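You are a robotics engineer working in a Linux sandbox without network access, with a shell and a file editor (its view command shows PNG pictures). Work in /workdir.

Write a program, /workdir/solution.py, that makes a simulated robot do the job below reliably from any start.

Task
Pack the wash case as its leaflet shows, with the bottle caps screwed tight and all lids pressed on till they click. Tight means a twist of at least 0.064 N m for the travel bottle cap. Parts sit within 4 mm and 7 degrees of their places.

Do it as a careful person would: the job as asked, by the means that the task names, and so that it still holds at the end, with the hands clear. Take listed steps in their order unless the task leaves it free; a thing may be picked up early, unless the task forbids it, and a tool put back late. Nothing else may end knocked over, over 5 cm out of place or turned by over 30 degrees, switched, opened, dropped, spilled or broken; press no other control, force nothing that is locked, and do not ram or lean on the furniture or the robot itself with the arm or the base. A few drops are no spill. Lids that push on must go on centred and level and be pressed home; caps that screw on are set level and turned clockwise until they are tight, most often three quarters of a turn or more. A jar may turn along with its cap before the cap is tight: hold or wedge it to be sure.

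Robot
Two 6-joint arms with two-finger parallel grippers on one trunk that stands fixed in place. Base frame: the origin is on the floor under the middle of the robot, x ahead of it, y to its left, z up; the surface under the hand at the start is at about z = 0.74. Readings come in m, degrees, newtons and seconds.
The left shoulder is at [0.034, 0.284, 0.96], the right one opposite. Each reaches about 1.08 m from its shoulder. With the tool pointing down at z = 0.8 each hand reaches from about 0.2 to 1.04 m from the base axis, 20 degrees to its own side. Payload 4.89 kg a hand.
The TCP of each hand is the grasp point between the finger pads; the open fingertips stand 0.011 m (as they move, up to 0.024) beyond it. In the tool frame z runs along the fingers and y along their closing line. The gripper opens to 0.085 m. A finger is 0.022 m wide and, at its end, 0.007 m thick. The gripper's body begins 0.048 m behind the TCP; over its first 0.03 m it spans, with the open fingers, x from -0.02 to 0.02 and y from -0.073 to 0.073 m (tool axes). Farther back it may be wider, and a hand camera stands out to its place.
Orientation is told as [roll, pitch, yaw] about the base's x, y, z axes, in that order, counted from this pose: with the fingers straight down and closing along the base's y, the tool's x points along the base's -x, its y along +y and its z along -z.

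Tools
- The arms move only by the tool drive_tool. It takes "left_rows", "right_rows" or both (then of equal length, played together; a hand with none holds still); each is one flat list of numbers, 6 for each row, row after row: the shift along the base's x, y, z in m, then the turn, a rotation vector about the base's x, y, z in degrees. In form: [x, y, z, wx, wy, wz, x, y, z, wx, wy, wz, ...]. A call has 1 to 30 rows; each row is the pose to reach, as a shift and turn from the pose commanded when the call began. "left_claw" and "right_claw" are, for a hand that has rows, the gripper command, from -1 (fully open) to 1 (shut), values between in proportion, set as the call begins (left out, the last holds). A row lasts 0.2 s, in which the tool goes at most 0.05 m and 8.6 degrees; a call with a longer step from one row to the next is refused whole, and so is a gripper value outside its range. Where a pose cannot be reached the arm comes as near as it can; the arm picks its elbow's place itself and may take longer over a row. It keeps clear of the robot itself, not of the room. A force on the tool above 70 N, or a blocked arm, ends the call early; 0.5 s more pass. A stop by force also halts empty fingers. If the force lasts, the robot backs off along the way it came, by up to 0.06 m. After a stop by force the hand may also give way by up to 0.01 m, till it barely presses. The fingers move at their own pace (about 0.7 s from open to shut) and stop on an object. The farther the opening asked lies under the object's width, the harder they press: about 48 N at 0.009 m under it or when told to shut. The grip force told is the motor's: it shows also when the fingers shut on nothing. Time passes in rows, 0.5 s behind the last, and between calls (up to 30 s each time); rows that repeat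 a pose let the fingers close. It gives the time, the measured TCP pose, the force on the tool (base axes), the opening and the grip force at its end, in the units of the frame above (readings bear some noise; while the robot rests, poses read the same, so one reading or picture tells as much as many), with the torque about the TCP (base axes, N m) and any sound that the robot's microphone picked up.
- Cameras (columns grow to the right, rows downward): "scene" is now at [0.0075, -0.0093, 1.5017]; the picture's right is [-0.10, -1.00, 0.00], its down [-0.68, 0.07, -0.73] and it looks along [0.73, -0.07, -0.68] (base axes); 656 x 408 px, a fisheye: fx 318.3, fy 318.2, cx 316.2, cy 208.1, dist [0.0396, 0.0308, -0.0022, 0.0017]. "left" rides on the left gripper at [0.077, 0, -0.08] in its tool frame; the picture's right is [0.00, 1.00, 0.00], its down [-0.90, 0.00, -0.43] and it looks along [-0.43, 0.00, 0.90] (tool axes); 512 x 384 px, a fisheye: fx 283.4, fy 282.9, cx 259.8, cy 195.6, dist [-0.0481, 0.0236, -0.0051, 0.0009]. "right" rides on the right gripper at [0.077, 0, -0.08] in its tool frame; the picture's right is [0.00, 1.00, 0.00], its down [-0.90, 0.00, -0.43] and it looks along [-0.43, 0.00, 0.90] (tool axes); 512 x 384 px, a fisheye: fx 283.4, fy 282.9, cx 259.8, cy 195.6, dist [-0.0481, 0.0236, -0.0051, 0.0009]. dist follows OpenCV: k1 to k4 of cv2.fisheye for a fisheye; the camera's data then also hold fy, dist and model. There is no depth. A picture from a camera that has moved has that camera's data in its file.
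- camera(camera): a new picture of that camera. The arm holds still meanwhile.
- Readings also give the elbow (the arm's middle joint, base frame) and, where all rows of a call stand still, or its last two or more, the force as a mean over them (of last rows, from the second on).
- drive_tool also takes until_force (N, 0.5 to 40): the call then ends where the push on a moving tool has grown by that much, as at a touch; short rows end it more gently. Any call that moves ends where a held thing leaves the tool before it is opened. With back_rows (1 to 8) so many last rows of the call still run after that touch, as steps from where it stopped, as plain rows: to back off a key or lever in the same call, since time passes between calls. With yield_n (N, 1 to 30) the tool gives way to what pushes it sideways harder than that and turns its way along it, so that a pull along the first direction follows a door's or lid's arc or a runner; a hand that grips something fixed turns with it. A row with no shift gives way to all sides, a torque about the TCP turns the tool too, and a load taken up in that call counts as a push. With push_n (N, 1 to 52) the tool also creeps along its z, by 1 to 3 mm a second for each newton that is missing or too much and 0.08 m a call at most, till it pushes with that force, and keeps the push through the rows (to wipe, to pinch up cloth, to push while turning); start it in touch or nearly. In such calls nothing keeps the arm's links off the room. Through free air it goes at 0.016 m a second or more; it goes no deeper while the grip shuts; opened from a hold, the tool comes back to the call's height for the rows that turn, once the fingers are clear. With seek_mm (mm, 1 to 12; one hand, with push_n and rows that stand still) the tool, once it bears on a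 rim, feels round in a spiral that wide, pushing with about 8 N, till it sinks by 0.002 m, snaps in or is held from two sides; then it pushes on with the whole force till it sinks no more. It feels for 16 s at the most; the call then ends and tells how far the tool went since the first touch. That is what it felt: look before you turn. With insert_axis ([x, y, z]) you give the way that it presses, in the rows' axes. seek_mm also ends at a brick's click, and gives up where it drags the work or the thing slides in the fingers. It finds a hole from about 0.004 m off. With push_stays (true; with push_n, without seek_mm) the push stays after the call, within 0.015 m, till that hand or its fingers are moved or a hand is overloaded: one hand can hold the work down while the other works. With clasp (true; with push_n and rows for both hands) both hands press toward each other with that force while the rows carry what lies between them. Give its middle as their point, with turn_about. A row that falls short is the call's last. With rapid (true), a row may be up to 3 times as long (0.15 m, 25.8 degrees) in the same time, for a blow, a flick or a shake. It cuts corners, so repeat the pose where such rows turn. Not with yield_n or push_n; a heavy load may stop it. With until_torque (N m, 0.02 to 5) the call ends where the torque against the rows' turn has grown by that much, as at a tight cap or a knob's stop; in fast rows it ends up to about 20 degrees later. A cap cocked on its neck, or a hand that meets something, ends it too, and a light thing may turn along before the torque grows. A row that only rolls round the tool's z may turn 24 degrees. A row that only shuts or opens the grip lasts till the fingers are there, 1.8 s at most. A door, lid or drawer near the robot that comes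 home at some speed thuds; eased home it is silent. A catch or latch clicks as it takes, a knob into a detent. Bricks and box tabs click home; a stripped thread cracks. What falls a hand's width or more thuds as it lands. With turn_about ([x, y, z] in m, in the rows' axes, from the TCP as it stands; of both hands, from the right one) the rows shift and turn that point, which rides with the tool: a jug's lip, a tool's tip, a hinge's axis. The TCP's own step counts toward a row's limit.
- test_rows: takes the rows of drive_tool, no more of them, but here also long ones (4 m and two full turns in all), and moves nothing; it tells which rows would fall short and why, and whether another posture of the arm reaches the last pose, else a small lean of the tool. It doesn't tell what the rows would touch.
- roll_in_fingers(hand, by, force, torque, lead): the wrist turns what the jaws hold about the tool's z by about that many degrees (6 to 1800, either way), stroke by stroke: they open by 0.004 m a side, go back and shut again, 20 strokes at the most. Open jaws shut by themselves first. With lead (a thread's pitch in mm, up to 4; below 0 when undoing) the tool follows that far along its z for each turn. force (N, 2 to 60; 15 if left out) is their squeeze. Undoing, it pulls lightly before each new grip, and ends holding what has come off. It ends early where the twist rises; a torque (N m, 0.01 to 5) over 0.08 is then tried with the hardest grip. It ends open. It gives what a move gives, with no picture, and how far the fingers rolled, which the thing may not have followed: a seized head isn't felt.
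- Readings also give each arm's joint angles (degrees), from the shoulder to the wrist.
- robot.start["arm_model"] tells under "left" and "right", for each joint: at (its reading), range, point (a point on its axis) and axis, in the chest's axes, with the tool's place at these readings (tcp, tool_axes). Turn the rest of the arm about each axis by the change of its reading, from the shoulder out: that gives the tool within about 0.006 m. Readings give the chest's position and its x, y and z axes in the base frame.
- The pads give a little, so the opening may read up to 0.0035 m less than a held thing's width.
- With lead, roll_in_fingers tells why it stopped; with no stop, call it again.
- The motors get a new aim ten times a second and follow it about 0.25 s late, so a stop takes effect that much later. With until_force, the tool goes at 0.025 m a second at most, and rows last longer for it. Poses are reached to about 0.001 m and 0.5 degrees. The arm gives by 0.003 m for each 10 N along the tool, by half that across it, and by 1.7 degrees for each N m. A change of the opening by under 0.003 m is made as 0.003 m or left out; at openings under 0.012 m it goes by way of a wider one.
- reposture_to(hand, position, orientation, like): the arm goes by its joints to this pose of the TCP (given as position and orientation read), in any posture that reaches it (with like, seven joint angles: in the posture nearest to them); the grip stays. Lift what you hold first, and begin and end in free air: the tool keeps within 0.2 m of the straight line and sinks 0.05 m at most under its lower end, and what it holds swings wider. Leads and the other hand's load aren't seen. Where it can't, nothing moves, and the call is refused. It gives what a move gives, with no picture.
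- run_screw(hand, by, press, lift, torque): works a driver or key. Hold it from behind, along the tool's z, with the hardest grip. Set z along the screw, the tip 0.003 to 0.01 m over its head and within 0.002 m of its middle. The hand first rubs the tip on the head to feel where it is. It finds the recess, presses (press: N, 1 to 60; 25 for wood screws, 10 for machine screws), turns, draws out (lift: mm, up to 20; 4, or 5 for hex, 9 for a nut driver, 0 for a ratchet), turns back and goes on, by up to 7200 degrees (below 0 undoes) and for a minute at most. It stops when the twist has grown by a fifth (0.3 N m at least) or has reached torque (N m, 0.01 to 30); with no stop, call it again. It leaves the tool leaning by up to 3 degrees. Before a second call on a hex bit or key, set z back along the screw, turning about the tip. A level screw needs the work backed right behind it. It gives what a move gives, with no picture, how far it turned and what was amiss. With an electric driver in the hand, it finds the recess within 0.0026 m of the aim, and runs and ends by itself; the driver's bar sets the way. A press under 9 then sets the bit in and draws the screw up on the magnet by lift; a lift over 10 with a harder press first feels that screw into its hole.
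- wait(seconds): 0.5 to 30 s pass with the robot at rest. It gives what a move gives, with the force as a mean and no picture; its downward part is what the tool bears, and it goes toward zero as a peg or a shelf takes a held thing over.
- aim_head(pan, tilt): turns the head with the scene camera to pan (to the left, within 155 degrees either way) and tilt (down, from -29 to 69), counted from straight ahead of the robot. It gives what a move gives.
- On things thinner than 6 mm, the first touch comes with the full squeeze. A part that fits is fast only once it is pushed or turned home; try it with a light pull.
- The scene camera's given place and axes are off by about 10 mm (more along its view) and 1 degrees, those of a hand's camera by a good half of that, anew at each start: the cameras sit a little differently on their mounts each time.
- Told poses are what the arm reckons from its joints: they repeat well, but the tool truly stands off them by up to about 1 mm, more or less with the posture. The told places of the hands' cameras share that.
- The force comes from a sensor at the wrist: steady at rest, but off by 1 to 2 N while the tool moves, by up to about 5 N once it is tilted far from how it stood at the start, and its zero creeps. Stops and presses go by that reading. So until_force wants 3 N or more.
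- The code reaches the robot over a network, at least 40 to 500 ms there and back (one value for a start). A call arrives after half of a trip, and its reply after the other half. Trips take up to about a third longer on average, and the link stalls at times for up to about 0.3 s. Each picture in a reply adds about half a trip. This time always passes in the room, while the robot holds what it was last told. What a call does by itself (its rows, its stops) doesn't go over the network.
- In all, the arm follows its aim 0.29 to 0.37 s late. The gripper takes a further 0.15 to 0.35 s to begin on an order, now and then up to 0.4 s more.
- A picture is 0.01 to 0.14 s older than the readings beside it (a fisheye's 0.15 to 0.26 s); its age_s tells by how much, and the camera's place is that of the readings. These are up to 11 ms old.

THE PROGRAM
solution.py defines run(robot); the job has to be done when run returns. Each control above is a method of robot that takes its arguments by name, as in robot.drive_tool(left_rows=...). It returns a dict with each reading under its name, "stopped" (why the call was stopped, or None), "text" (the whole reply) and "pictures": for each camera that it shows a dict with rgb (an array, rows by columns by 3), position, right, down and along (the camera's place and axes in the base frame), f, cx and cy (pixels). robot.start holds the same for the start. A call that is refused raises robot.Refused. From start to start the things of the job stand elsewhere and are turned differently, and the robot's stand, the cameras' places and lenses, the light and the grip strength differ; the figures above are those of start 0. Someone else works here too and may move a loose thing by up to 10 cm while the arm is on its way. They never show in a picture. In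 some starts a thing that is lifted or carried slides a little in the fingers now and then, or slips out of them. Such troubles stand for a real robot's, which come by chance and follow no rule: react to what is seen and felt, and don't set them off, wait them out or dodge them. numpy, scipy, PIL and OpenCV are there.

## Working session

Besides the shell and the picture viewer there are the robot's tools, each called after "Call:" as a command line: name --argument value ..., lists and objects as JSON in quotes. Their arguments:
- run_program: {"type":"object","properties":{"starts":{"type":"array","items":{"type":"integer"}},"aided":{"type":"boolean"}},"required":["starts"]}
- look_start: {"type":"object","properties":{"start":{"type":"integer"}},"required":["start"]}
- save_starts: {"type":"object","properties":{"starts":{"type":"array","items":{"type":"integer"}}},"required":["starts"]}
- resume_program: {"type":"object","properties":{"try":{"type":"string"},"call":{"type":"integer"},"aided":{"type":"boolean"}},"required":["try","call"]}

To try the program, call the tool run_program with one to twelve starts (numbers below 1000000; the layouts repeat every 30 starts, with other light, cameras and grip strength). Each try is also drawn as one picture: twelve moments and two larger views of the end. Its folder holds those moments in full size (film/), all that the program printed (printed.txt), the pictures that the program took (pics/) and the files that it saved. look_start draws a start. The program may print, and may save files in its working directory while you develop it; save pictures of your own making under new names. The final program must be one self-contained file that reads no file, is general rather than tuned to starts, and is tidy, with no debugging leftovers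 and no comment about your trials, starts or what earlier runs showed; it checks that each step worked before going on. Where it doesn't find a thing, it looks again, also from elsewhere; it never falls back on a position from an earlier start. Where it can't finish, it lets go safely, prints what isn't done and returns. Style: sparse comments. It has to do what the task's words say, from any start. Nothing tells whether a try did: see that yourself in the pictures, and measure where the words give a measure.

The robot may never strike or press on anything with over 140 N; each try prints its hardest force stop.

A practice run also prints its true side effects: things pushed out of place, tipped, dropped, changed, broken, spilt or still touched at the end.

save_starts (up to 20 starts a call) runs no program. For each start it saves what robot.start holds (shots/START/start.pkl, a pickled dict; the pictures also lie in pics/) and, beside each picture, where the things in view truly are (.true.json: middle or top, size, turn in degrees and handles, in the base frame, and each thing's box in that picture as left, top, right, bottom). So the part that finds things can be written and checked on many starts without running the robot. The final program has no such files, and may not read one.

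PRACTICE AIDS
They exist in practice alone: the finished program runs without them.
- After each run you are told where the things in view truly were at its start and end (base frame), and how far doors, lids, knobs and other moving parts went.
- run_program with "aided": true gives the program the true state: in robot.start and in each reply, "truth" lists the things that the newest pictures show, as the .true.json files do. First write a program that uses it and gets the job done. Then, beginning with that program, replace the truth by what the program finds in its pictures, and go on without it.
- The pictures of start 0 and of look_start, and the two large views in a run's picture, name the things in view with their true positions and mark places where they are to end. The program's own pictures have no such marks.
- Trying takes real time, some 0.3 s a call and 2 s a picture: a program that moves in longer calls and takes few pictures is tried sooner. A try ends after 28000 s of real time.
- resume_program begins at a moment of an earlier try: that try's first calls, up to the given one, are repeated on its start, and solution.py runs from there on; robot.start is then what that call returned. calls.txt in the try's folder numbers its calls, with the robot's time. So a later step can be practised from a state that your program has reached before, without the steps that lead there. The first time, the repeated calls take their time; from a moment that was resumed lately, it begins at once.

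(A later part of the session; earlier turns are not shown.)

```bash
cd /workdir/dev; cat src/60_job.py; cat x_debug.py src/x_debug.py 2>/dev/null
```

```text
# ---------------------------------------------------------------- the job

# The twist at which a cap counts as tight, well above the 0.064 N m asked, and the push that holds its bottle.
TIGHT_TWIST, WEDGING_PUSH = 0.095, 20


class Job:
    def __init__(self, robot):
        self.robot, self.reading = robot, robot.start
        self.sounds = ""
        things = {"wash case": Thing("wash case", CASE)}
        for name, kind, host, seat in PACKING:
            things[name] = Thing(name, kind, things[host], seat)
        self.case, *self.parts = things.values()
        self.world = World(list(things.values()))
        self.hands = [Hand(self, "right"), Hand(self, "left")]

    def note(self, reading):
        self.reading = reading
        self.sounds += "".join(line for line in reading["text"].splitlines() if "heard" in line)

    def use(self, hand):
        for other in self.hands:
            if other is not hand:
                other.park()

    # ------------------------------------------------------------ looking

    def view_of(self, hand, target, distance, turn=0.0):
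        """A picture of the target, in a list that is empty if the hand cannot get there."""
        pose = hand.viewpoint(target, distance, turn)
        if pose is None:
            return []
        self.use(hand)
        hand.travel(pose)
        return [hand.picture()]

    def survey(self):
        world, pictures = self.world, self.robot.start["pictures"]
        first = [View(pictures["scene"])] + [View(pictures[hand.name], hand) for hand in self.hands]
        for pan in (0, -45, 45, None):
            world.table = find_table(first)
            if world.table is not None:
                break
            if pan is None:
                raise Trouble("the table is not in sight")
            self.note(self.robot.aim_head(pan=pan, tilt=40))
            first.append(View(self.robot.camera(camera="scene")["pictures"]["scene"]))
        world.leaflet = find_leaflet(first, world.table)
        views = []
        for hand in self.hands:
            views += self.calibrate(hand, first)
            world.table = find_table(views + first[:len(views) < 8], world.table)
        world.leaflet = find_leaflet(views, world.table)
        world.search(views)

    def calibrate(self, hand, first):
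        """Finds how the hand's camera sits on its mount, from pictures of the case; gives them."""
        world, case = self.world, self.case
        spots = [(-0.1, 0.3), (0.08, 0.3)] if hand.side > 0 else [(0.03, -0.2), (-0.1, -0.33)]
        for attempt in range(4):
            hand.mount, hand.calibrated = hand.told_mount, False
            far = [view for x, y in spots for view in self.view_of(hand, (world.table @ upright(x, y))[:3, 3], 0.33)]
            guesses = world.candidates(CASE, far if attempt else first + far, 1) or [world.table]
            near = self.view_of(hand, guesses[0][:3, 3] + CASE.height * UP, 0.31)
            guesses = [guess @ turn for guess in world.candidates(CASE, near, 1) for turn in turns(CASE)] if near else []
            fits = [world.measure(case, near, np.array([15, 15, 6, 1, 1, 6]), guess, reach=10) for guess in guesses]
            if not any(found.sure for found in fits):
                continue
            pose = max(fits, key=lambda found: found.matched).pose
            pose = upright(*pose[:2, 3], TABLE, yaw_of(pose))
            for turn in (-100, 0, 100):
                near += self.view_of(hand, pose[:3, 3] + CASE.height * UP, 0.21, turn)
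            for views, reach in ((near, 24), (near + far, 8)):
                masks = [world.fingers(view) for view in views]
                pose = fit(CASE, pose, views, masks, ROUGHLY, reach=reach, calibrate=True).pose
                hand.calibrated = True
            checks = [world.measure(case, [view], FIXED, pose, reach=2) for view in near]
            if len(near) >= 3 and all(check.sure for check in checks):
                return far + near
        raise Trouble(f"the {hand.name} camera does not find the wash case")

    def find(self, *wanted):
        """Looks round for things that are missing: the wanted ones, and those not looked for yet."""
        world = self.world
        lacking = [thing for thing in world.missing() if thing in wanted or not thing.sought]
        spots = [(thing.last_seen, 0.3, 0) for thing in lacking if thing.last_seen is not None]
        spots += [((world.table @ upright(x, y))[:3, 3], distance, turn) for distance, turn in ((0.3, 0), (0.25, 110))
                  for x, y in ((-0.14, 0.33), (0.1, 0.35), (-0.14, 0), (-0.14, -0.33), (0.1, -0.33))]
        for target, distance, turn in spots:
            if all(thing.local is not None for thing in lacking):
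                break
            hand = max(self.hands, key=lambda hand: 9 * bool(hand.load) + hand.side * target[1] - 0.15 * hand.parked)
            for view in self.view_of(hand, target, distance, turn):
                world.observe(view)
        for thing in lacking:
            thing.sought = True
        for thing in wanted:
            if thing.pose is None:
                raise Trouble(f"the {thing.name} is not to be found")

    def look(self, hand, *wanted, within=0.012):
        """Takes a picture and updates what it shows; a wanted thing must still be about where it was."""
        before = [put(thing.pose, thing.kind.points) for thing in wanted]
        view = hand.picture()
        if hand.load:
            self.follow_slide(hand, view)
        self.world.observe(view, wanted)
        for thing, points in zip(wanted, before):
            if thing.pose is None or norm(put(thing.pose, thing.kind.points) - points).max() > within:
                raise Moved(f"the {thing.name} has moved")
        return view

    def follow_slide(self, hand, view):
        part = hand.load
        slid = part.imprint.follow(view, part.local)
        if slid is not None:
            before, after = (self.world.measure(part, [view], FIXED, hand.pose @ local, reach=2, lenient=True)
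                             for local in (part.local, slid))
            if after.share > before.share:
                part.local = slid

    def refine(self, thing, view):
        """Measures a thing in its place more closely; tells how well it matched."""
        found = self.world.measure(thing, [view], SEATED, reach=4)
        if found.sure:
            thing.set(found.pose, thing.parent)
        return found

    # ------------------------------------------------------------ carrying

    def homes(self, part):
        return lifted(part.home @ turns(part.kind), (part.seat.loose + 1) * MM)

    def free_spots(self, part, around):
        """Poses on the table, near a point, at which the part stands clear of everything."""
        world = self.world
        grid = plan_grid(world.table, TABLE_SIZE, 0.025, TABLE).reshape(-1, 3)
        grid = grid[world.edge_gap(grid) > 0.7 * part.kind.radius + 0.02]
        gap = world.room_gap(grid)
        for thing in world.standing():
            if thing is not part:
                gap = np.minimum(gap, thing.kind.distance(put(inverse(thing.pose), grid + 0.01 * UP)))
        grid = grid[np.argsort(norm(grid - around) + 9 * np.maximum(part.kind.radius + 0.025 - gap, 0))[:6]]
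        return np.array([upright(*spot) @ turn for spot in grid for turn in YAWS[::3]])

    def pick(self, part, plan):
        hand, hold = plan.hand, plan.hold
        self.use(hand)
        hand.travel(hand.raised(part.pose @ plan.grasp, wide(hold)), wide(hold))
        for height in (part.kind.height + (12 - hold.tips) * MM, 0):
            self.look(hand, part)
            low = part.pose @ plan.grasp
            if np.isinf(work_cost(hand, low[None], wide(hold), margin=LEEWAY)[0]):
                raise Moved(f"something stands in the way of the {part.name}")
            hand.go(lifted(low, hand.aim[2, 3] - low[2, 3]))
            if not hand.go(lifted(low, height), 0.005, rest=2, until_force=7):
                raise Trouble(f"the fingers met something beside the {part.name}")
        pose = part.pose
        self.look(hand, part, within=0.005)
        part.set(pose, part.parent)
        hand.grip((hold.width - part.kind.squeeze) * MM, free=False)
        if not hand.holds(hold) or not self.take_over(hand, part, hold):
            hand.grip(wide(hold))
            part.lose()
            raise Trouble(f"the fingers did not take the {part.name} as meant")

    def take_over(self, hand, part, hold):
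        """Measures how the part sits in the shut fingers; tells whether that is about as planned."""
        view = hand.picture()
        part.hold = hold
        part.set(part.pose, hand)
        part.local[1, 3] -= put(part.local, np.array([[0, 0, (hold.tips + 5) * MM]]))[0, 1]
        across = unit(hand.pose[:3, 0] * (1, 1, 0))
        found = self.world.measure(part, [view], GRIPPED, reach=5)
        fits = [self.world.measure(part, [view], GRIPPED, shifted(part.pose, off * across), reach=5, lenient=True)
                for off in np.arange(-42, 43, 3) * MM]
        near, far = (max([0.0] + [other.share for other in fits
                                  if (norm(other.pose[:3, 3] - part.pose[:3, 3]) > 7 * MM) == beside])
                     for beside in (False, True))
        if far > max(near + 0.1, 0.4):
            part.set(part.pose)
            return False
        if found.share > 0.4:
            part.set(found.pose, hand)
        part.imprint = Imprint(part, view, self.world.fingers(view))
        return True

    def release(self, hand, parent):
        part = hand.load
        part.set(part.pose, parent)
        hand.grip(ajar(part.hold), free=False)

    def set_down(self, hand, goals):
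        """Puts the held part on the table, at the best of the goals."""
        part = hand.load
        goal, cost = best_placing(hand, part, part.hold, part.local, goals, LEEWAY)
        if np.isinf(cost):
            raise Trouble(f"there is no place to put down the {part.name}")
        hand.travel(lifted(goal @ inverse(part.local), 0.012))
        self.look(hand)
        hand.go(lifted(goal @ inverse(part.local), -0.006), 0.0015, free=False, until_force=5)
        self.release(hand, None)
        part.set(goal)
        hand.rise(rest=2)
        self.look(hand)

    def place(self, hand):
        """Sets the held part into its place; where it lands on a rim, tries beside, or with a corner first."""
        part = hand.load
        seat, centring = part.seat, Centring(part)
        self.find(self.case)
        goal, cost = best_placing(hand, part, part.hold, part.local, self.homes(part), LEEWAY)
        if np.isinf(cost):
            raise Trouble(f"the {part.name} cannot be put in as it is held")
        turn = upright(yaw=yaw_of(inverse(part.home) @ goal))

        def tool_at(offset):
            return part.home @ turn @ offset @ inverse(part.local)

        def crowding(offsets):
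            return self.world.crowding(hand, tool_at(offsets), hand.opening, margin=LEEWAY).sum()

        straight = lifted(np.tile(np.eye(4), (3, 1, 1)), np.array([seat.rim + 2.5, seat.rim - 3.5, seat.loose - 3.5]) * MM)
        hand.travel(tool_at(lifted(straight[0], 0.01)))
        corners = sorted((way for way in corner_ways(part) if np.isfinite(crowding(way[:-1]))), key=crowding)
        for attempt in range(12):
            self.refine(part.host, self.look(hand, self.case))
            if corners and attempt % 3:
                corners.append(corners.pop(0))
                self.lower(hand, tool_at(corners[-1]))
            else:
                felt = self.lower(hand, shifted(tool_at(straight), centring.best))
                centring.blocked(felt, part.home[2, 3] + seat.rim * MM - hand.pose[2, 3],
                                 part.pose[:3, 3] - hand.pose[:3, 3])
            if part.pose[2, 3] < part.home[2, 3] + (seat.loose + 2.2) * MM:
                self.release(hand, part.host)
                part.set(lifted(part.home @ turn, bool(seat.fasten) * seat.loose * MM), part.host)
                return
            hand.go(lifted(hand.aim, 0.016), 0.005, rest=1)
        raise Trouble(f"the {part.name} does not go in")

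    def lower(self, hand, way):
        """Takes the held part past a rim and, if nothing bears it there, on down; gives what it felt at the rim."""
        entry, *passing, bottom = way
        hand.go(lifted(entry, max(hand.aim[2, 3] - entry[2, 3], 6 * MM)))
        if not hand.go(lifted(entry, 1.5 * MM), 0.005, rest=2, until_force=6):
            return np.zeros(6)
        hand.go(entry, rest=1)
        free = hand.wrench
        for pose in passing:
            hand.go(pose, 0.0015, rest=3, free=False)
        felt = hand.wrench - free
        if felt[2] < 3.5:
            hand.go(bottom, 0.0015, rest=1, free=False, until_force=5)
        return felt

    def bring(self, part):
        hand = next((hand for hand in self.hands if hand.load is part), None)
        if hand is None:
            self.find(self.case, part)
            plan = plan_transfer(self.hands, part, self.homes(part))
            if plan is None:
                self.stage(part)
            hand = plan.hand
            # In the hand the part will hide its place, so that is measured first, from where the hand will be.
            goal, _ = best_placing(hand, part, plan.hold, inverse(plan.grasp), self.homes(part))
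            self.use(hand)
            hand.travel(hand.raised(goal @ plan.grasp, wide(plan.hold)), wide(plan.hold))
            self.refine(part.host, self.look(hand, self.case, part))
            self.pick(part, plan)
        try:
            self.place(hand)
        except Trouble as trouble:
            if hand.load and not isinstance(trouble, Moved):
                self.set_down(hand, self.free_spots(part, part.middle))
            raise
        hand.rise(rest=2)
        if self.refine(part, self.look(hand, self.case)).absent:
            part.lose()
            raise Trouble(f"the {part.name} is not in its place")

    def stage(self, part):
        """Puts a part where both hands reach it well, to be taken from there."""
        spots = self.free_spots(part, (self.world.table @ upright(-0.2, -0.1 if part.middle[1] < 0 else 0.15))[:3, 3])
        plan = plan_transfer(self.hands, part, spots)
        if plan is None:
            raise Trouble(f"the {part.name} cannot be gripped where it is")
        self.pick(part, plan)
        self.set_down(plan.hand, spots)
        raise Moved(f"the {part.name} is to be gripped anew")

    # ------------------------------------------------------------ fastening

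    def screw(self, cap):
        """Turns the cap stroke by stroke, pressing down to wedge the bottle, till the twist stops it twice."""
        plan = plan_stroke(self.hands, cap)
        if plan is None:
            raise Trouble(f"no hand can turn the {cap.name}")
        hand, grip, span = plan
        hold = CAP.holds[0]
        self.use(hand)
        hand.travel(hand.raised(cap.pose @ grip, wide(hold)), wide(hold))
< truncated lines 304-306 >
...hing beside the {cap.name}")

        def turning(by):
            held = inverse(cap.pose) @ hand.aim
            return [cap.pose @ upright(yaw=-angle) @ held for angle in np.linspace(0, by, int(abs(by) / 8) + 2)[1:]]

        turned = stops = 0
        while turned < 1100:
            hand.grip(0.0, free=False)
            if not hand.holds(hold):
                hand.grip(wide(hold))
                cap.lose()
                raise Trouble(f"the fingers missed the {cap.name}")
            first, angle = hand.pose, 0
            while angle < span - 15 and stops < 2:
                hand.push(WEDGING_PUSH)
                stops += not hand.push(WEDGING_PUSH, turning(span - angle), until_torque=TIGHT_TWIST)
                angle = (10 - yaw_of(hand.pose @ inverse(first))) % 360 - 10
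            turned += angle
            hand.push(1)
            cap.set(lifted(cap.pose, hand.pose[2, 3] - first[2, 3]), cap.parent)
            hand.grip(ajar(hold) + 4 * MM)
            if stops == 2:
                if cap.pose[2, 3] > cap.home[2, 3] + 2.2 * MM:
                    raise Trouble(f"the {cap.name} binds before it is down")
                cap.set(cap.home, cap.parent)
                return
            hand.drive(turning(-angle))
            hand.go(cap.pose @ grip, rest=2)
        raise Trouble(f"the {cap.name} does not get tight")

    def press(self, lid):
        """Presses the lid's middle with the shut fingers, harder each time, till it clicks."""
        plan = plan_press(self.hands, lid)
        if plan is None:
            raise Trouble(f"no hand can press the {lid.name}")
        hand, touch = plan
        self.use(hand)
        hand.travel(hand.raised(lid.pose @ touch, 0.0), 0.0)
        self.look(hand, self.case)
        if hand.go(lifted(lid.pose @ touch, 0.006), 0.005, until_force=6):
            hand.go(lifted(lid.pose @ touch, -0.006), 0.0015, free=False, until_force=5)
        height = hand.pose[2, 3] - (lid.pose @ touch)[2, 3]
        for force in (20, 32, 43, 52, 52):
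            if "snap" not in self.sounds and height < 3.5 * MM:
                hand.push(force)
                height = hand.pose[2, 3] - (lid.pose @ touch)[2, 3]
        hand.go(lifted(hand.aim, 0.035), 0.01)
        if "snap" not in self.sounds or height > 2.5 * MM:
            print(f"the {lid.name} does not click home; taking it off again")
            lid.set(lifted(lid.pose, max(height, 0)), lid.host)
            self.stage(lid)
        lid.set(lifted(lid.pose, lid.home[2, 3] - lid.pose[2, 3]), lid.host)

    # ------------------------------------------------------------ the whole

    def pack(self, part):
        for attempts_left in reversed(range(8)):
            try:
                if part.parent is not part.host:
                    self.sounds = ""
                    self.bring(part)
                if part.seat.fasten:
                    self.find(self.case)
                    (self.screw if part.seat.fasten == "screw" else self.press)(part)
                part.done = True
                return
            except (Trouble, self.robot.Refused) as trouble:
                print(f"{trouble}; {'trying again' if attempts_left else 'giving up'}")
                if not attempts_left:
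                    raise

    def finish(self):
        """Puts down whatever is still held, and takes the hands out of the way."""
        for hand in sorted(self.hands, key=lambda hand: hand.parked):
            try:
                if hand.load:
                    self.set_down(hand, self.free_spots(hand.load, hand.load.middle))
                elif hand.opening > 5 * MM and hand.read("grasp_force") > 6:
                    hand.grip(hand.opening + 8 * MM)
                hand.park()
            except (Trouble, self.robot.Refused) as trouble:
                print(trouble)


def corner_ways(part):
    """For each corner of an oblong part, its poses against its place as it goes in with that corner first.

    The corner dips past the rim with room to spare and is drawn up against it; then the part is levelled.
    """
    seat, half = part.seat, part.kind.points[:, :2].max(0)
    spare = 1 if seat.fasten else -1
    steps = ((seat.rim + 2.5, 2.5, 4.5), (seat.rim - 2.5, 2.5, 4.5), (seat.rim - 2.5, -1.3, 4.5),
             (seat.rim - 3.5, -1.3, 0), (seat.loose - 3.5, -0.9, 0))
    for signs in np.array([(1, 1), (-1, -1), (1, -1), (-1, 1)] * part.kind.oblong):
        corner, tip = np.r_[signs * half, 0], np.degrees(np.cross(UP, np.r_[signs / (2 * half), 0]))
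        yield np.array([frame(corner + MM * np.r_[signs * spare * out, height], MM * rise * tip) @ frame(-corner)
                        for height, out, rise in steps])


class Centring:
    """Where a part's place is likeliest to be, against where it was seen, given the tries that met a rim."""

    def __init__(self, part):
        steps = np.arange(-3, 3.1, 0.25) * MM
        self.offsets = np.stack(np.meshgrid(steps, steps, [0.0]), -1).reshape(-1, 3)
        self.belief = (1 + (norm(self.offsets) / (0.8 * MM)) ** 2) ** -2.0
        self.covers = bool(part.seat.fasten)

    @property
    def best(self):
        return self.offsets[self.belief.argmax()]

    def blocked(self, wrench, rim_height, foot):
        force, torque = wrench[:3], wrench[3:]
        away = self.offsets - self.best
        self.belief *= 1 - 0.92 * np.exp(-(norm(away) / (0.75 * MM)) ** 4)
        if force[2] > 3:
            contact = (np.array([-torque[1], torque[0]]) + rim_height * force[:2]) / force[2] - foot[:2]
            towards = contact / max(norm(contact), 0.012) * (1 if self.covers else -1)
            self.belief *= 1 + 0.75 * unit(away[:, :2]) @ towards


def run(robot):
    job = Job(robot)
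    try:
        job.survey()
        for part in job.parts:
            job.pack(part)
    except (Trouble, robot.Refused) as trouble:
        print(f"Stopped: {trouble}.")
    if job.world.leaflet is not None:
        job.finish()
    left = [part.name for part in job.parts if not part.done]
    print("Not done: " + ", ".join(left) + "." if left else "The wash case is packed and shut.")
# ================= debug wrappers (not part of the final program)
import os, pickle, time, traceback, copy, json
np.set_printoptions(precision=2, suppress=True, linewidth=220)
CFG = json.load(open('/workdir/dev/cfg.json')) if os.path.exists('/workdir/dev/cfg.json') else {}
LOG = open('log.txt', 'w')
class G: job = None; calls = 0; truth = {}; pics = 0; last_truth = None
def log(*a):
    t = G.job.reading['time_s'] if G.job else 0
    print(f'[{G.calls:4d} {t:6.1f}]', *a, file=LOG, flush=True)
_print = print
def print(*a, **k):
    if 'file' in k: return _print(*a, **k)
    _print(f'[{G.calls}]', *a); log('PRINT', *a)
class Spy:
    def __init__(s, r): s.r = r; s.start = r.start; s.Refused = r.Refused
    def __getattr__(s, name):
        f = getattr(s.r, name)
        def call(**k):
            try: out = f(**k)
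            except s.Refused as e:
                G.calls += 1; log('REFUSED', name, e); raise
            G.calls += 1
            if name == 'camera':
                G.last_pic = out['pictures'][k['camera']]; G.last_truth = out.get('truth')
            elif name == 'drive_tool':
                h = 'left' if 'left_rows' in k else 'right'
                R = np.reshape(k[h + '_rows'], (-1, 6))
                o = {a: b for a, b in k.items() if 'rows' not in a and a != 'insert_axis'}
                heard = [l for l in out['text'].splitlines() if 'heard' in l or 'short' in l or 'slid' in l or 'left the' in l]
                log(f"  {h[0]} n{len(R)} d{R[-1][:3]*1e3} w{R[-1][3:]}", ' '.join(f'{a[-6:]}={b:.3g}' for a, b in o.items()),
                    '-> p', np.round(np.array(out[h + '_position']) * 1e3, 1), 'o', np.array(out[h + '_orientation']), 'F', np.array(out[h + '_contact_force']),
                    'T', np.round(out[h + '_ft_torque'], 3).tolist(), f"g{out[h+'_grip_width']*1e3:.1f}/{out[h+'_grasp_force']:.0f}", out['stopped'] or '', *heard)
            return out
        return call
def tname(t):
    n = t.name
    if n.endswith("cap"): return 'travel bottle cap'
    if n.endswith("pot's lid"): return 'cream pot lid'
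    return {'soap': 'guest soap', 'soap dish': 'travel soap dish'}.get(n, n)
def terr(t):
    if t.pose is None or not G.last_truth: return None
    c = put(t.pose, UP[None] * t.kind.height / 2)[0]
    T = [u for u in G.last_truth if u['name'] == tname(t) and 'centre' in u]
    if not T: return None
    u = min(T, key=lambda u: norm(np.array(u['centre']) - c))
    e = (c - u['centre']) * 1e3
    if norm(e) > 60 and t.kind.colour == 'white': return None
    return np.r_[e, (yaw_of(t.pose) - u.get('yaw', 0) + 90) % 180 - 90] if t.kind.oblong else e
def state(job):
    idx = lambda p: None if p is None else ('hand', job.hands.index(p)) if isinstance(p, Hand) else ('thing', job.world.things.index(p))
    return dict(things=[dict({k: v for k, v in vars(t).items() if k not in ('kind', 'host', 'seat', 'parent', 'hold', 'imprint')}, imprint=t.imprint and vars(t.imprint) if isinstance(t.parent, Hand) else None, parent=idx(t.parent),
                             hold=None if t.hold is None else t.kind.holds.index(t.hold)) for t in job.world.things],
                hands=[{k: v for k, v in vars(h).items() if k != 'job'} for h in job.hands],
                world={k: v for k, v in vars(job.world).items() if k != 'things'}, sounds=job.sounds,
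                reading={k: v for k, v in job.reading.items() if k not in ('pictures', 'arm_model')})
def restore(job, s):
    s = copy.deepcopy(s)
    for t, d in zip(job.world.things, s['things']):
        p = d.pop('parent'); h = d.pop('hold'); im = d.pop('imprint', None); vars(t).update(d)
        if im: t.imprint = Imprint.__new__(Imprint); vars(t.imprint).update(im)
        t.parent = None if p is None else (job.hands if p[0] == 'hand' else job.world.things)[p[1]]
        t.hold = None if h is None else t.kind.holds[h]
    for h, d in zip(job.hands, s['hands']): vars(h).update(d)
    vars(job.world).update(s['world']); job.sounds = s['sounds']; job.reading = s['reading']
def wrap_method(cls, name, before=None, after=None):
    f = getattr(cls, name)
    def g(self, *a, **k):
        if before: before(self, *a, **k)
        r = f(self, *a, **k)
        if after: after(self, r, *a, **k)
        return r
    setattr(cls, name, g)
def keep_picture(hand, view):
    pic = dict(G.last_pic); pic['rgb'] = np.asarray(pic['rgb'], np.uint8)
    os.makedirs('v', exist_ok=True)
    pickle.dump(dict(pic=pic, hand=hand.name, state=state(hand.job), truth=G.last_truth), open(f'v/{G.calls:04d}.pkl', 'wb'))
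    log('picture', hand.name)
wrap_method(Hand, 'picture', after=keep_picture)
def after_observe(w, r, view, wanted=()):
    s = []
    for t in w.things:
        e = terr(t)
        if t.local is None: s.append(f'{t.name}:LOST')
        elif e is not None and (norm(e[:3]) > 2.5 or isinstance(t.parent, Hand) or t.kind is CASE): s.append(f'{t.name}:{e}')
    log('   errs', ' '.join(s))
wrap_method(World, 'observe', after=after_observe)
def after_measure(w, r, thing, views, give, guess=None, **k):
    if guess is None and (thing.parent is not None or not r.sure or thing.kind is CASE):
        d = inverse(thing.pose) @ r.pose
        if r.shown: log(f'   fit {thing.name} give{give[0]} {r.matched}/{r.shown}={r.share:.2f} move', (r.pose[:3, 3] - thing.pose[:3, 3]) * 1e3, turn_between(thing.pose, r.pose))
wrap_method(World, 'measure', after=after_measure)
for _n in ('pick', 'place', 'screw', 'press', 'set_down', 'stage', 'find', 'calibrate', 'finish', 'unscrew', 'take_off'):
    if hasattr(Job, _n):
        def _b(self, *a, _n=_n, **k):
            log('==', _n, *[getattr(x, 'name', '') or (f'{x.hand.name} {x.hold} angles {tool_angles(x.grasp)} cost {x.cost:.1f}' if isinstance(x, Plan) else '') for x in a])
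        wrap_method(Job, _n, before=_b)
def after_lower(job, r, hand, way):
    p = hand.load
    log(f'   LOWER {p.name} {"corner" if len(way) > 3 else "straight"} felt', r[:3], 'height', round((p.pose[2, 3] - p.home[2, 3]) * 1e3 - p.seat.loose, 1))
wrap_method(Job, 'lower', after=after_lower)
def after_follow(im, r, view, local):
    if r is not None: log('   SLID?', (r[:3, 3] - local[:3, 3]) * 1e3, turn_between(local, r))
wrap_method(Imprint, 'follow', after=after_follow)
def before_pack(job, part):
    log('######## pack', part.name, 'cpu', round(time.process_time()))
    pickle.dump(state(job), open(f'state{G.calls}.pkl', 'wb'))
    if CFG.get('until') == part.name: raise Trouble('debug stop')
wrap_method(Job, 'pack', before=before_pack)
_init = Job.__init__
def init(self, robot):
    if CFG.get('resume'): robot.start = dict(robot.start, pictures={k: dict(position=[0,0,0],right=[1,0,0],down=[0,1,0],along=[0,0,1]) for k in ('left','right')})
    _init(self, robot); G.job = self
Job.__init__ = init
if CFG.get('resume'):
    def survey(job):
        restore(job, pickle.load(open(CFG['resume'], 'rb')))
        G.calls = int(CFG['resume'].split('state')[-1][:-4])
    Job.survey = survey
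    _pack = Job.pack
    Job.pack = lambda job, part: None if part.done else _pack(job, part)
G.rel = {}
def cap_rel(truth, name):
    b = [u for u in truth if u['name'] == name]; caps = [u for u in truth if u['name'] == 'travel bottle cap']
    if not b or not caps: return None
    c = min(caps, key=lambda u: norm(np.array(u['centre'][:2]) - b[0]['centre'][:2]))
    return c['yaw'] - b[0]['yaw'] if norm(np.array(c['centre'][:2]) - b[0]['centre'][:2]) < 0.01 else None
def before_screw(job, cap):
    if G.last_truth: G.rel[cap.host.name] = cap_rel(G.last_truth, cap.host.name)
wrap_method(Job, 'screw', before=before_screw)
def verdict(robot):
    truth = robot.camera(camera='scene').get('truth')
    if not truth: return ''
    pickle.dump(truth, open('end_truth.pkl', 'wb'))
    c = [u for u in truth if u['name'] == 'wash case']
    if not c: return 'case unseen'
    poses = {'wash case': upright(*c[0]['centre'][:2], TABLE, c[0]['yaw'])}; bad = []
    for t in G.job.parts:
        poses[t.name] = poses[t.host.name] @ frame(MM * np.array([t.seat.x, t.seat.y, t.seat.z]))
        want = put(poses[t.name], UP[None] * t.kind.height / 2)[0]
        T = [u for u in truth if u['name'] == tname(t)]
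        if not T: bad.append(t.name + ':unseen'); continue
        e = min(((np.array(u['centre']) - want) * 1e3 for u in T), key=norm)
        if norm(e[:2]) > 2.8 or abs(e[2]) > 0.75: bad.append(f'{t.name}:{np.round(e, 1)}')
    caps = [None if r is None or cap_rel(truth, n) is None else int((r - cap_rel(truth, n)) % 360 + 360) for n, r in G.rel.items()]
    return f"VERDICT {'BAD ' + ' '.join(bad[:4]) if bad else 'ok'} caps {caps}"
_run = run
def run(robot):
    try: _run(Spy(robot))
    except Exception:
        log(traceback.format_exc()); raise
    v = verdict(robot); log(v)
    _print('time', G.job.reading['time_s'], 'calls', G.calls, 'cpu', round(time.process_time()), v)
```

```bash
cd /workdir/dev; sed -n 296,312p src/60_job.py; cat ed.py; cat show.py; cat lg.sh; cat t11.py; ls /workdir/runs | tail -20; ls
```

```text
        """Turns the cap stroke by stroke, pressing down to wedge the bottle, till the twist stops it twice."""
        plan = plan_stroke(self.hands, cap)
        if plan is None:
            raise Trouble(f"no hand can turn the {cap.name}")
        hand, grip, span = plan
        hold = CAP.holds[0]
        self.use(hand)
        hand.travel(hand.raised(cap.pose @ grip, wide(hold)), wide(hold))
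        self.refine(cap, self.look(hand, self.case))
        if not hand.go(cap.pose @ grip, 0.005, rest=2, until_force=7):
            raise Trouble(f"the fingers met something beside the {cap.name}")

        def turning(by):
            held = inverse(cap.pose) @ hand.aim
            return [cap.pose @ upright(yaw=-angle) @ held for angle in np.linspace(0, by, int(abs(by) / 8) + 2)[1:]]

        turned = stops = 0
def sub(p,*pairs):
    p='/workdir/dev/src/'+p if '/' not in p else p
    s=open(p).read()
    for a,b in pairs:
        assert s.count(a)==1,(p,a,s.count(a));s=s.replace(a,b)
    open(p,'w').write(s)
def between(p,a,b,new):
    p='/workdir/dev/src/'+p if '/' not in p else p
    s=open(p).read();assert s.count(a)==1,(a,s.count(a));i=s.index(a);j=s.index(b,i+1) if b else len(s)
    open(p,'w').write(s[:i]+new+s[j:])
from data import *
import copy,time
exec(open('/workdir/dev/x_debug.py').read().split('def tname')[1].split('def terr')[0].join(['def tname','']))
src=open('/workdir/dev/x_debug.py').read()
exec(src[src.index('def restore'):src.index('def wrap_method')])
class R0:
    class Refused(Exception):pass
    def __init__(s,r):s.start=dict(r,pictures={k:dict(position=[0,0,0],right=[1,0,0],down=[0,1,0],along=[0,0,1]) for k in('left','right')})
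NOM=frame((.077,0,-.08),(-20.0,-20.0,88.37))
_restore=restore
def restore(job,s):
    _restore(job,s)
    for h,d in zip(job.hands,s['hands']):
        if 'told_mount' not in d:h.mount=NOM@h.mount
def rundir(r):return sorted(glob.glob(f'/workdir/runs/{r}')+glob.glob(f'/workdir/runs/{r}_*'))[0]
def get(r,n):
    d=pickle.load(open(f'{rundir(r)}/v/{n:04d}.pkl','rb'));job=Job(R0(d['state']['reading']));restore(job,d['state'])
    h=[h for h in job.hands if h.name==d['hand']][0];v=View(d['pic'],h);v.truth=d['truth'];return job,h,v
def pics(r):return sorted(int(f[-8:-4]) for f in glob.glob(f'{rundir(r)}/v/*.pkl'))
def thing(job,name):return [t for t in job.world.things if t.name==name][0]
def overlay(r,n,s=1.25,labels=False,gain=1.3):
    job,h,v=get(r,n);img=cv2.resize(lab(v),None,fx=s,fy=s,interpolation=0) if labels else np.uint8(np.clip(big(v,s)*gain,0,255))
    for t in job.world.known():draw(img,v,t.kind,t.pose,(0,0,255) if t.parent is h else (0,255,0),s)
    cv2.putText(img,f'{r} {n}',(4,14),0,.5,(0,255,255),1);return img
def save(ims,cols,name='m'):
    H=max(i.shape[0] for i in ims);W=max(i.shape[1] for i in ims);rows=(len(ims)+cols-1)//cols;o=np.zeros((H*rows,W*cols,3),np.uint8)
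    for k,i in enumerate(ims):o[k//cols*H:k//cols*H+i.shape[0],k%cols*W:k%cols*W+i.shape[1]]=i
    cv2.imwrite(f'/workdir/pics/{name}.png',o)
if __name__=='__main__':
    ims=[];r=None
    for a in sys.argv[1:]:
        if 'start' in a:r=a
        else:ims.append(overlay(r,int(a.rstrip('L')),1.25 if len(sys.argv)<7 else .9,a.endswith('L')))
    save(ims,2 if len(ims)<5 else 3)
#!/bin/bash
# lg.sh RUN FROM TO : compact log between call numbers
d=$(ls -d /workdir/runs/$1 /workdir/runs/$1* 2>/dev/null| head -1)
awk -v a=$2 -v b=$3 '{n=substr($0,2,4)+0; if(n>=a&&n<=b)print}' $d/log.txt | grep -v 'picture \|== find' | sed 's/stopped in row \([0-9]*\) ([a-z]* hand): \(.\{22\}\).*/STOP\1 \2/; s/push_n=/P/; s/t_claw=/c/; s/_force=/uf/; s/torque=/ut/; s/  */ /g; s/\[ /[/g; s/ \]/]/g; s/^\[\([0-9]*\) [0-9.]*\]/\1/' | grep -v "${4:-zzzz}" | cut -c1-200
# planner on all layouts from the truth
from t9 import *
from fake import Fake
from reach import things
tables=pickle.load(open('tables.pkl','rb'))
def setup(n):
    job=Job(Fake(n));w=job.world;P=job.robot.start['pictures'];V=[View(p) for p in P.values()]
    w.table=shifted(find_table(V),(.012,0,0));w.leaflet=find_leaflet(V,w.table)
    T=list(things(n))
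    for t in w.things:
        u=[u for u in T if u['name']==tname(t)][0];T.remove(u);t.set(upright(*u['centre'][:2],TABLE,u['yaw']))
    return job
if __name__=='__main__':
  for n in map(int,sys.argv[1:]):
    job=setup(n);s='';t0=time.time()
    for part in job.parts:
        p=plan_transfer(job.hands,part,job.homes(part))
        if p is None:s+=f' {part.name}:NONE'
        else:
            s+=f" {p.hand.name[0]}{tool_angles(p.grasp)[1]:.0f}({p.cost:.0f})"
            for h in job.hands:h.parked=h is not p.hand
        part.set(lifted(part.home,part.seat.loose*MM*bool(part.seat.fasten)),part.host)
        if part.seat.fasten=='screw':
            q=plan_stroke(job.hands,part);s+='[NONE]' if q is None else f"[{q[0].name[0]}{tool_angles(q[1])[1]:.0f}:{q[2]}]"
        if part.seat.fasten=='press':
            q=plan_press(job.hands,part);s+='[NONE]' if q is None else f"[{q[0].name[0]}{tool_angles(q[1])[1]:.0f}]"
        part.set(part.home,part.host)
    print(n,s.replace('-0(','0(').replace('-0:','0:').replace('-0]','0]'),round(time.time()-t0))
026_start12
026_start13
026_start14
026_start15
026_start16
026_start17
026_start18
026_start5
027_start19
028_start19
029_start11
029_start14
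029_start15
029_start17
029_start20
029_start21
029_start22
029_start23
029_start3
029_start5
b1.pkl
b1.py
b2.py
b3.py
b4.py
ba.py
build.sh
cam.py
carries.pkl
cfg.json
col0.py
conf.py
data.py
e1.py
e10.py
e11.py
e12.py
e2.py
e3.py
e4.py
e5.py
e6.py
e7.py
e8.py
e9.py
ed.py
endoff.py
fake.py
grips.py
held.py
hist.py
ins.py
k0left.npy
kin.py
leaf.py
lg.sh
lib0.py
lib1.py
mont.py
mv.py
r1.py
reach.py
scat.py
show.py
slides.py
sol.py
src
survey.pkl
t1.py
t10.py
t11.py
t2.py
t3.py
t4.py
t5.py
t6.py
t7.py
t8.py
t9.py
t_table.py
tables.pkl
tones.pkl
viz.py
x_corner.py
x_debug.py
x_e1.py
x_seek.py
x_survey.py
```

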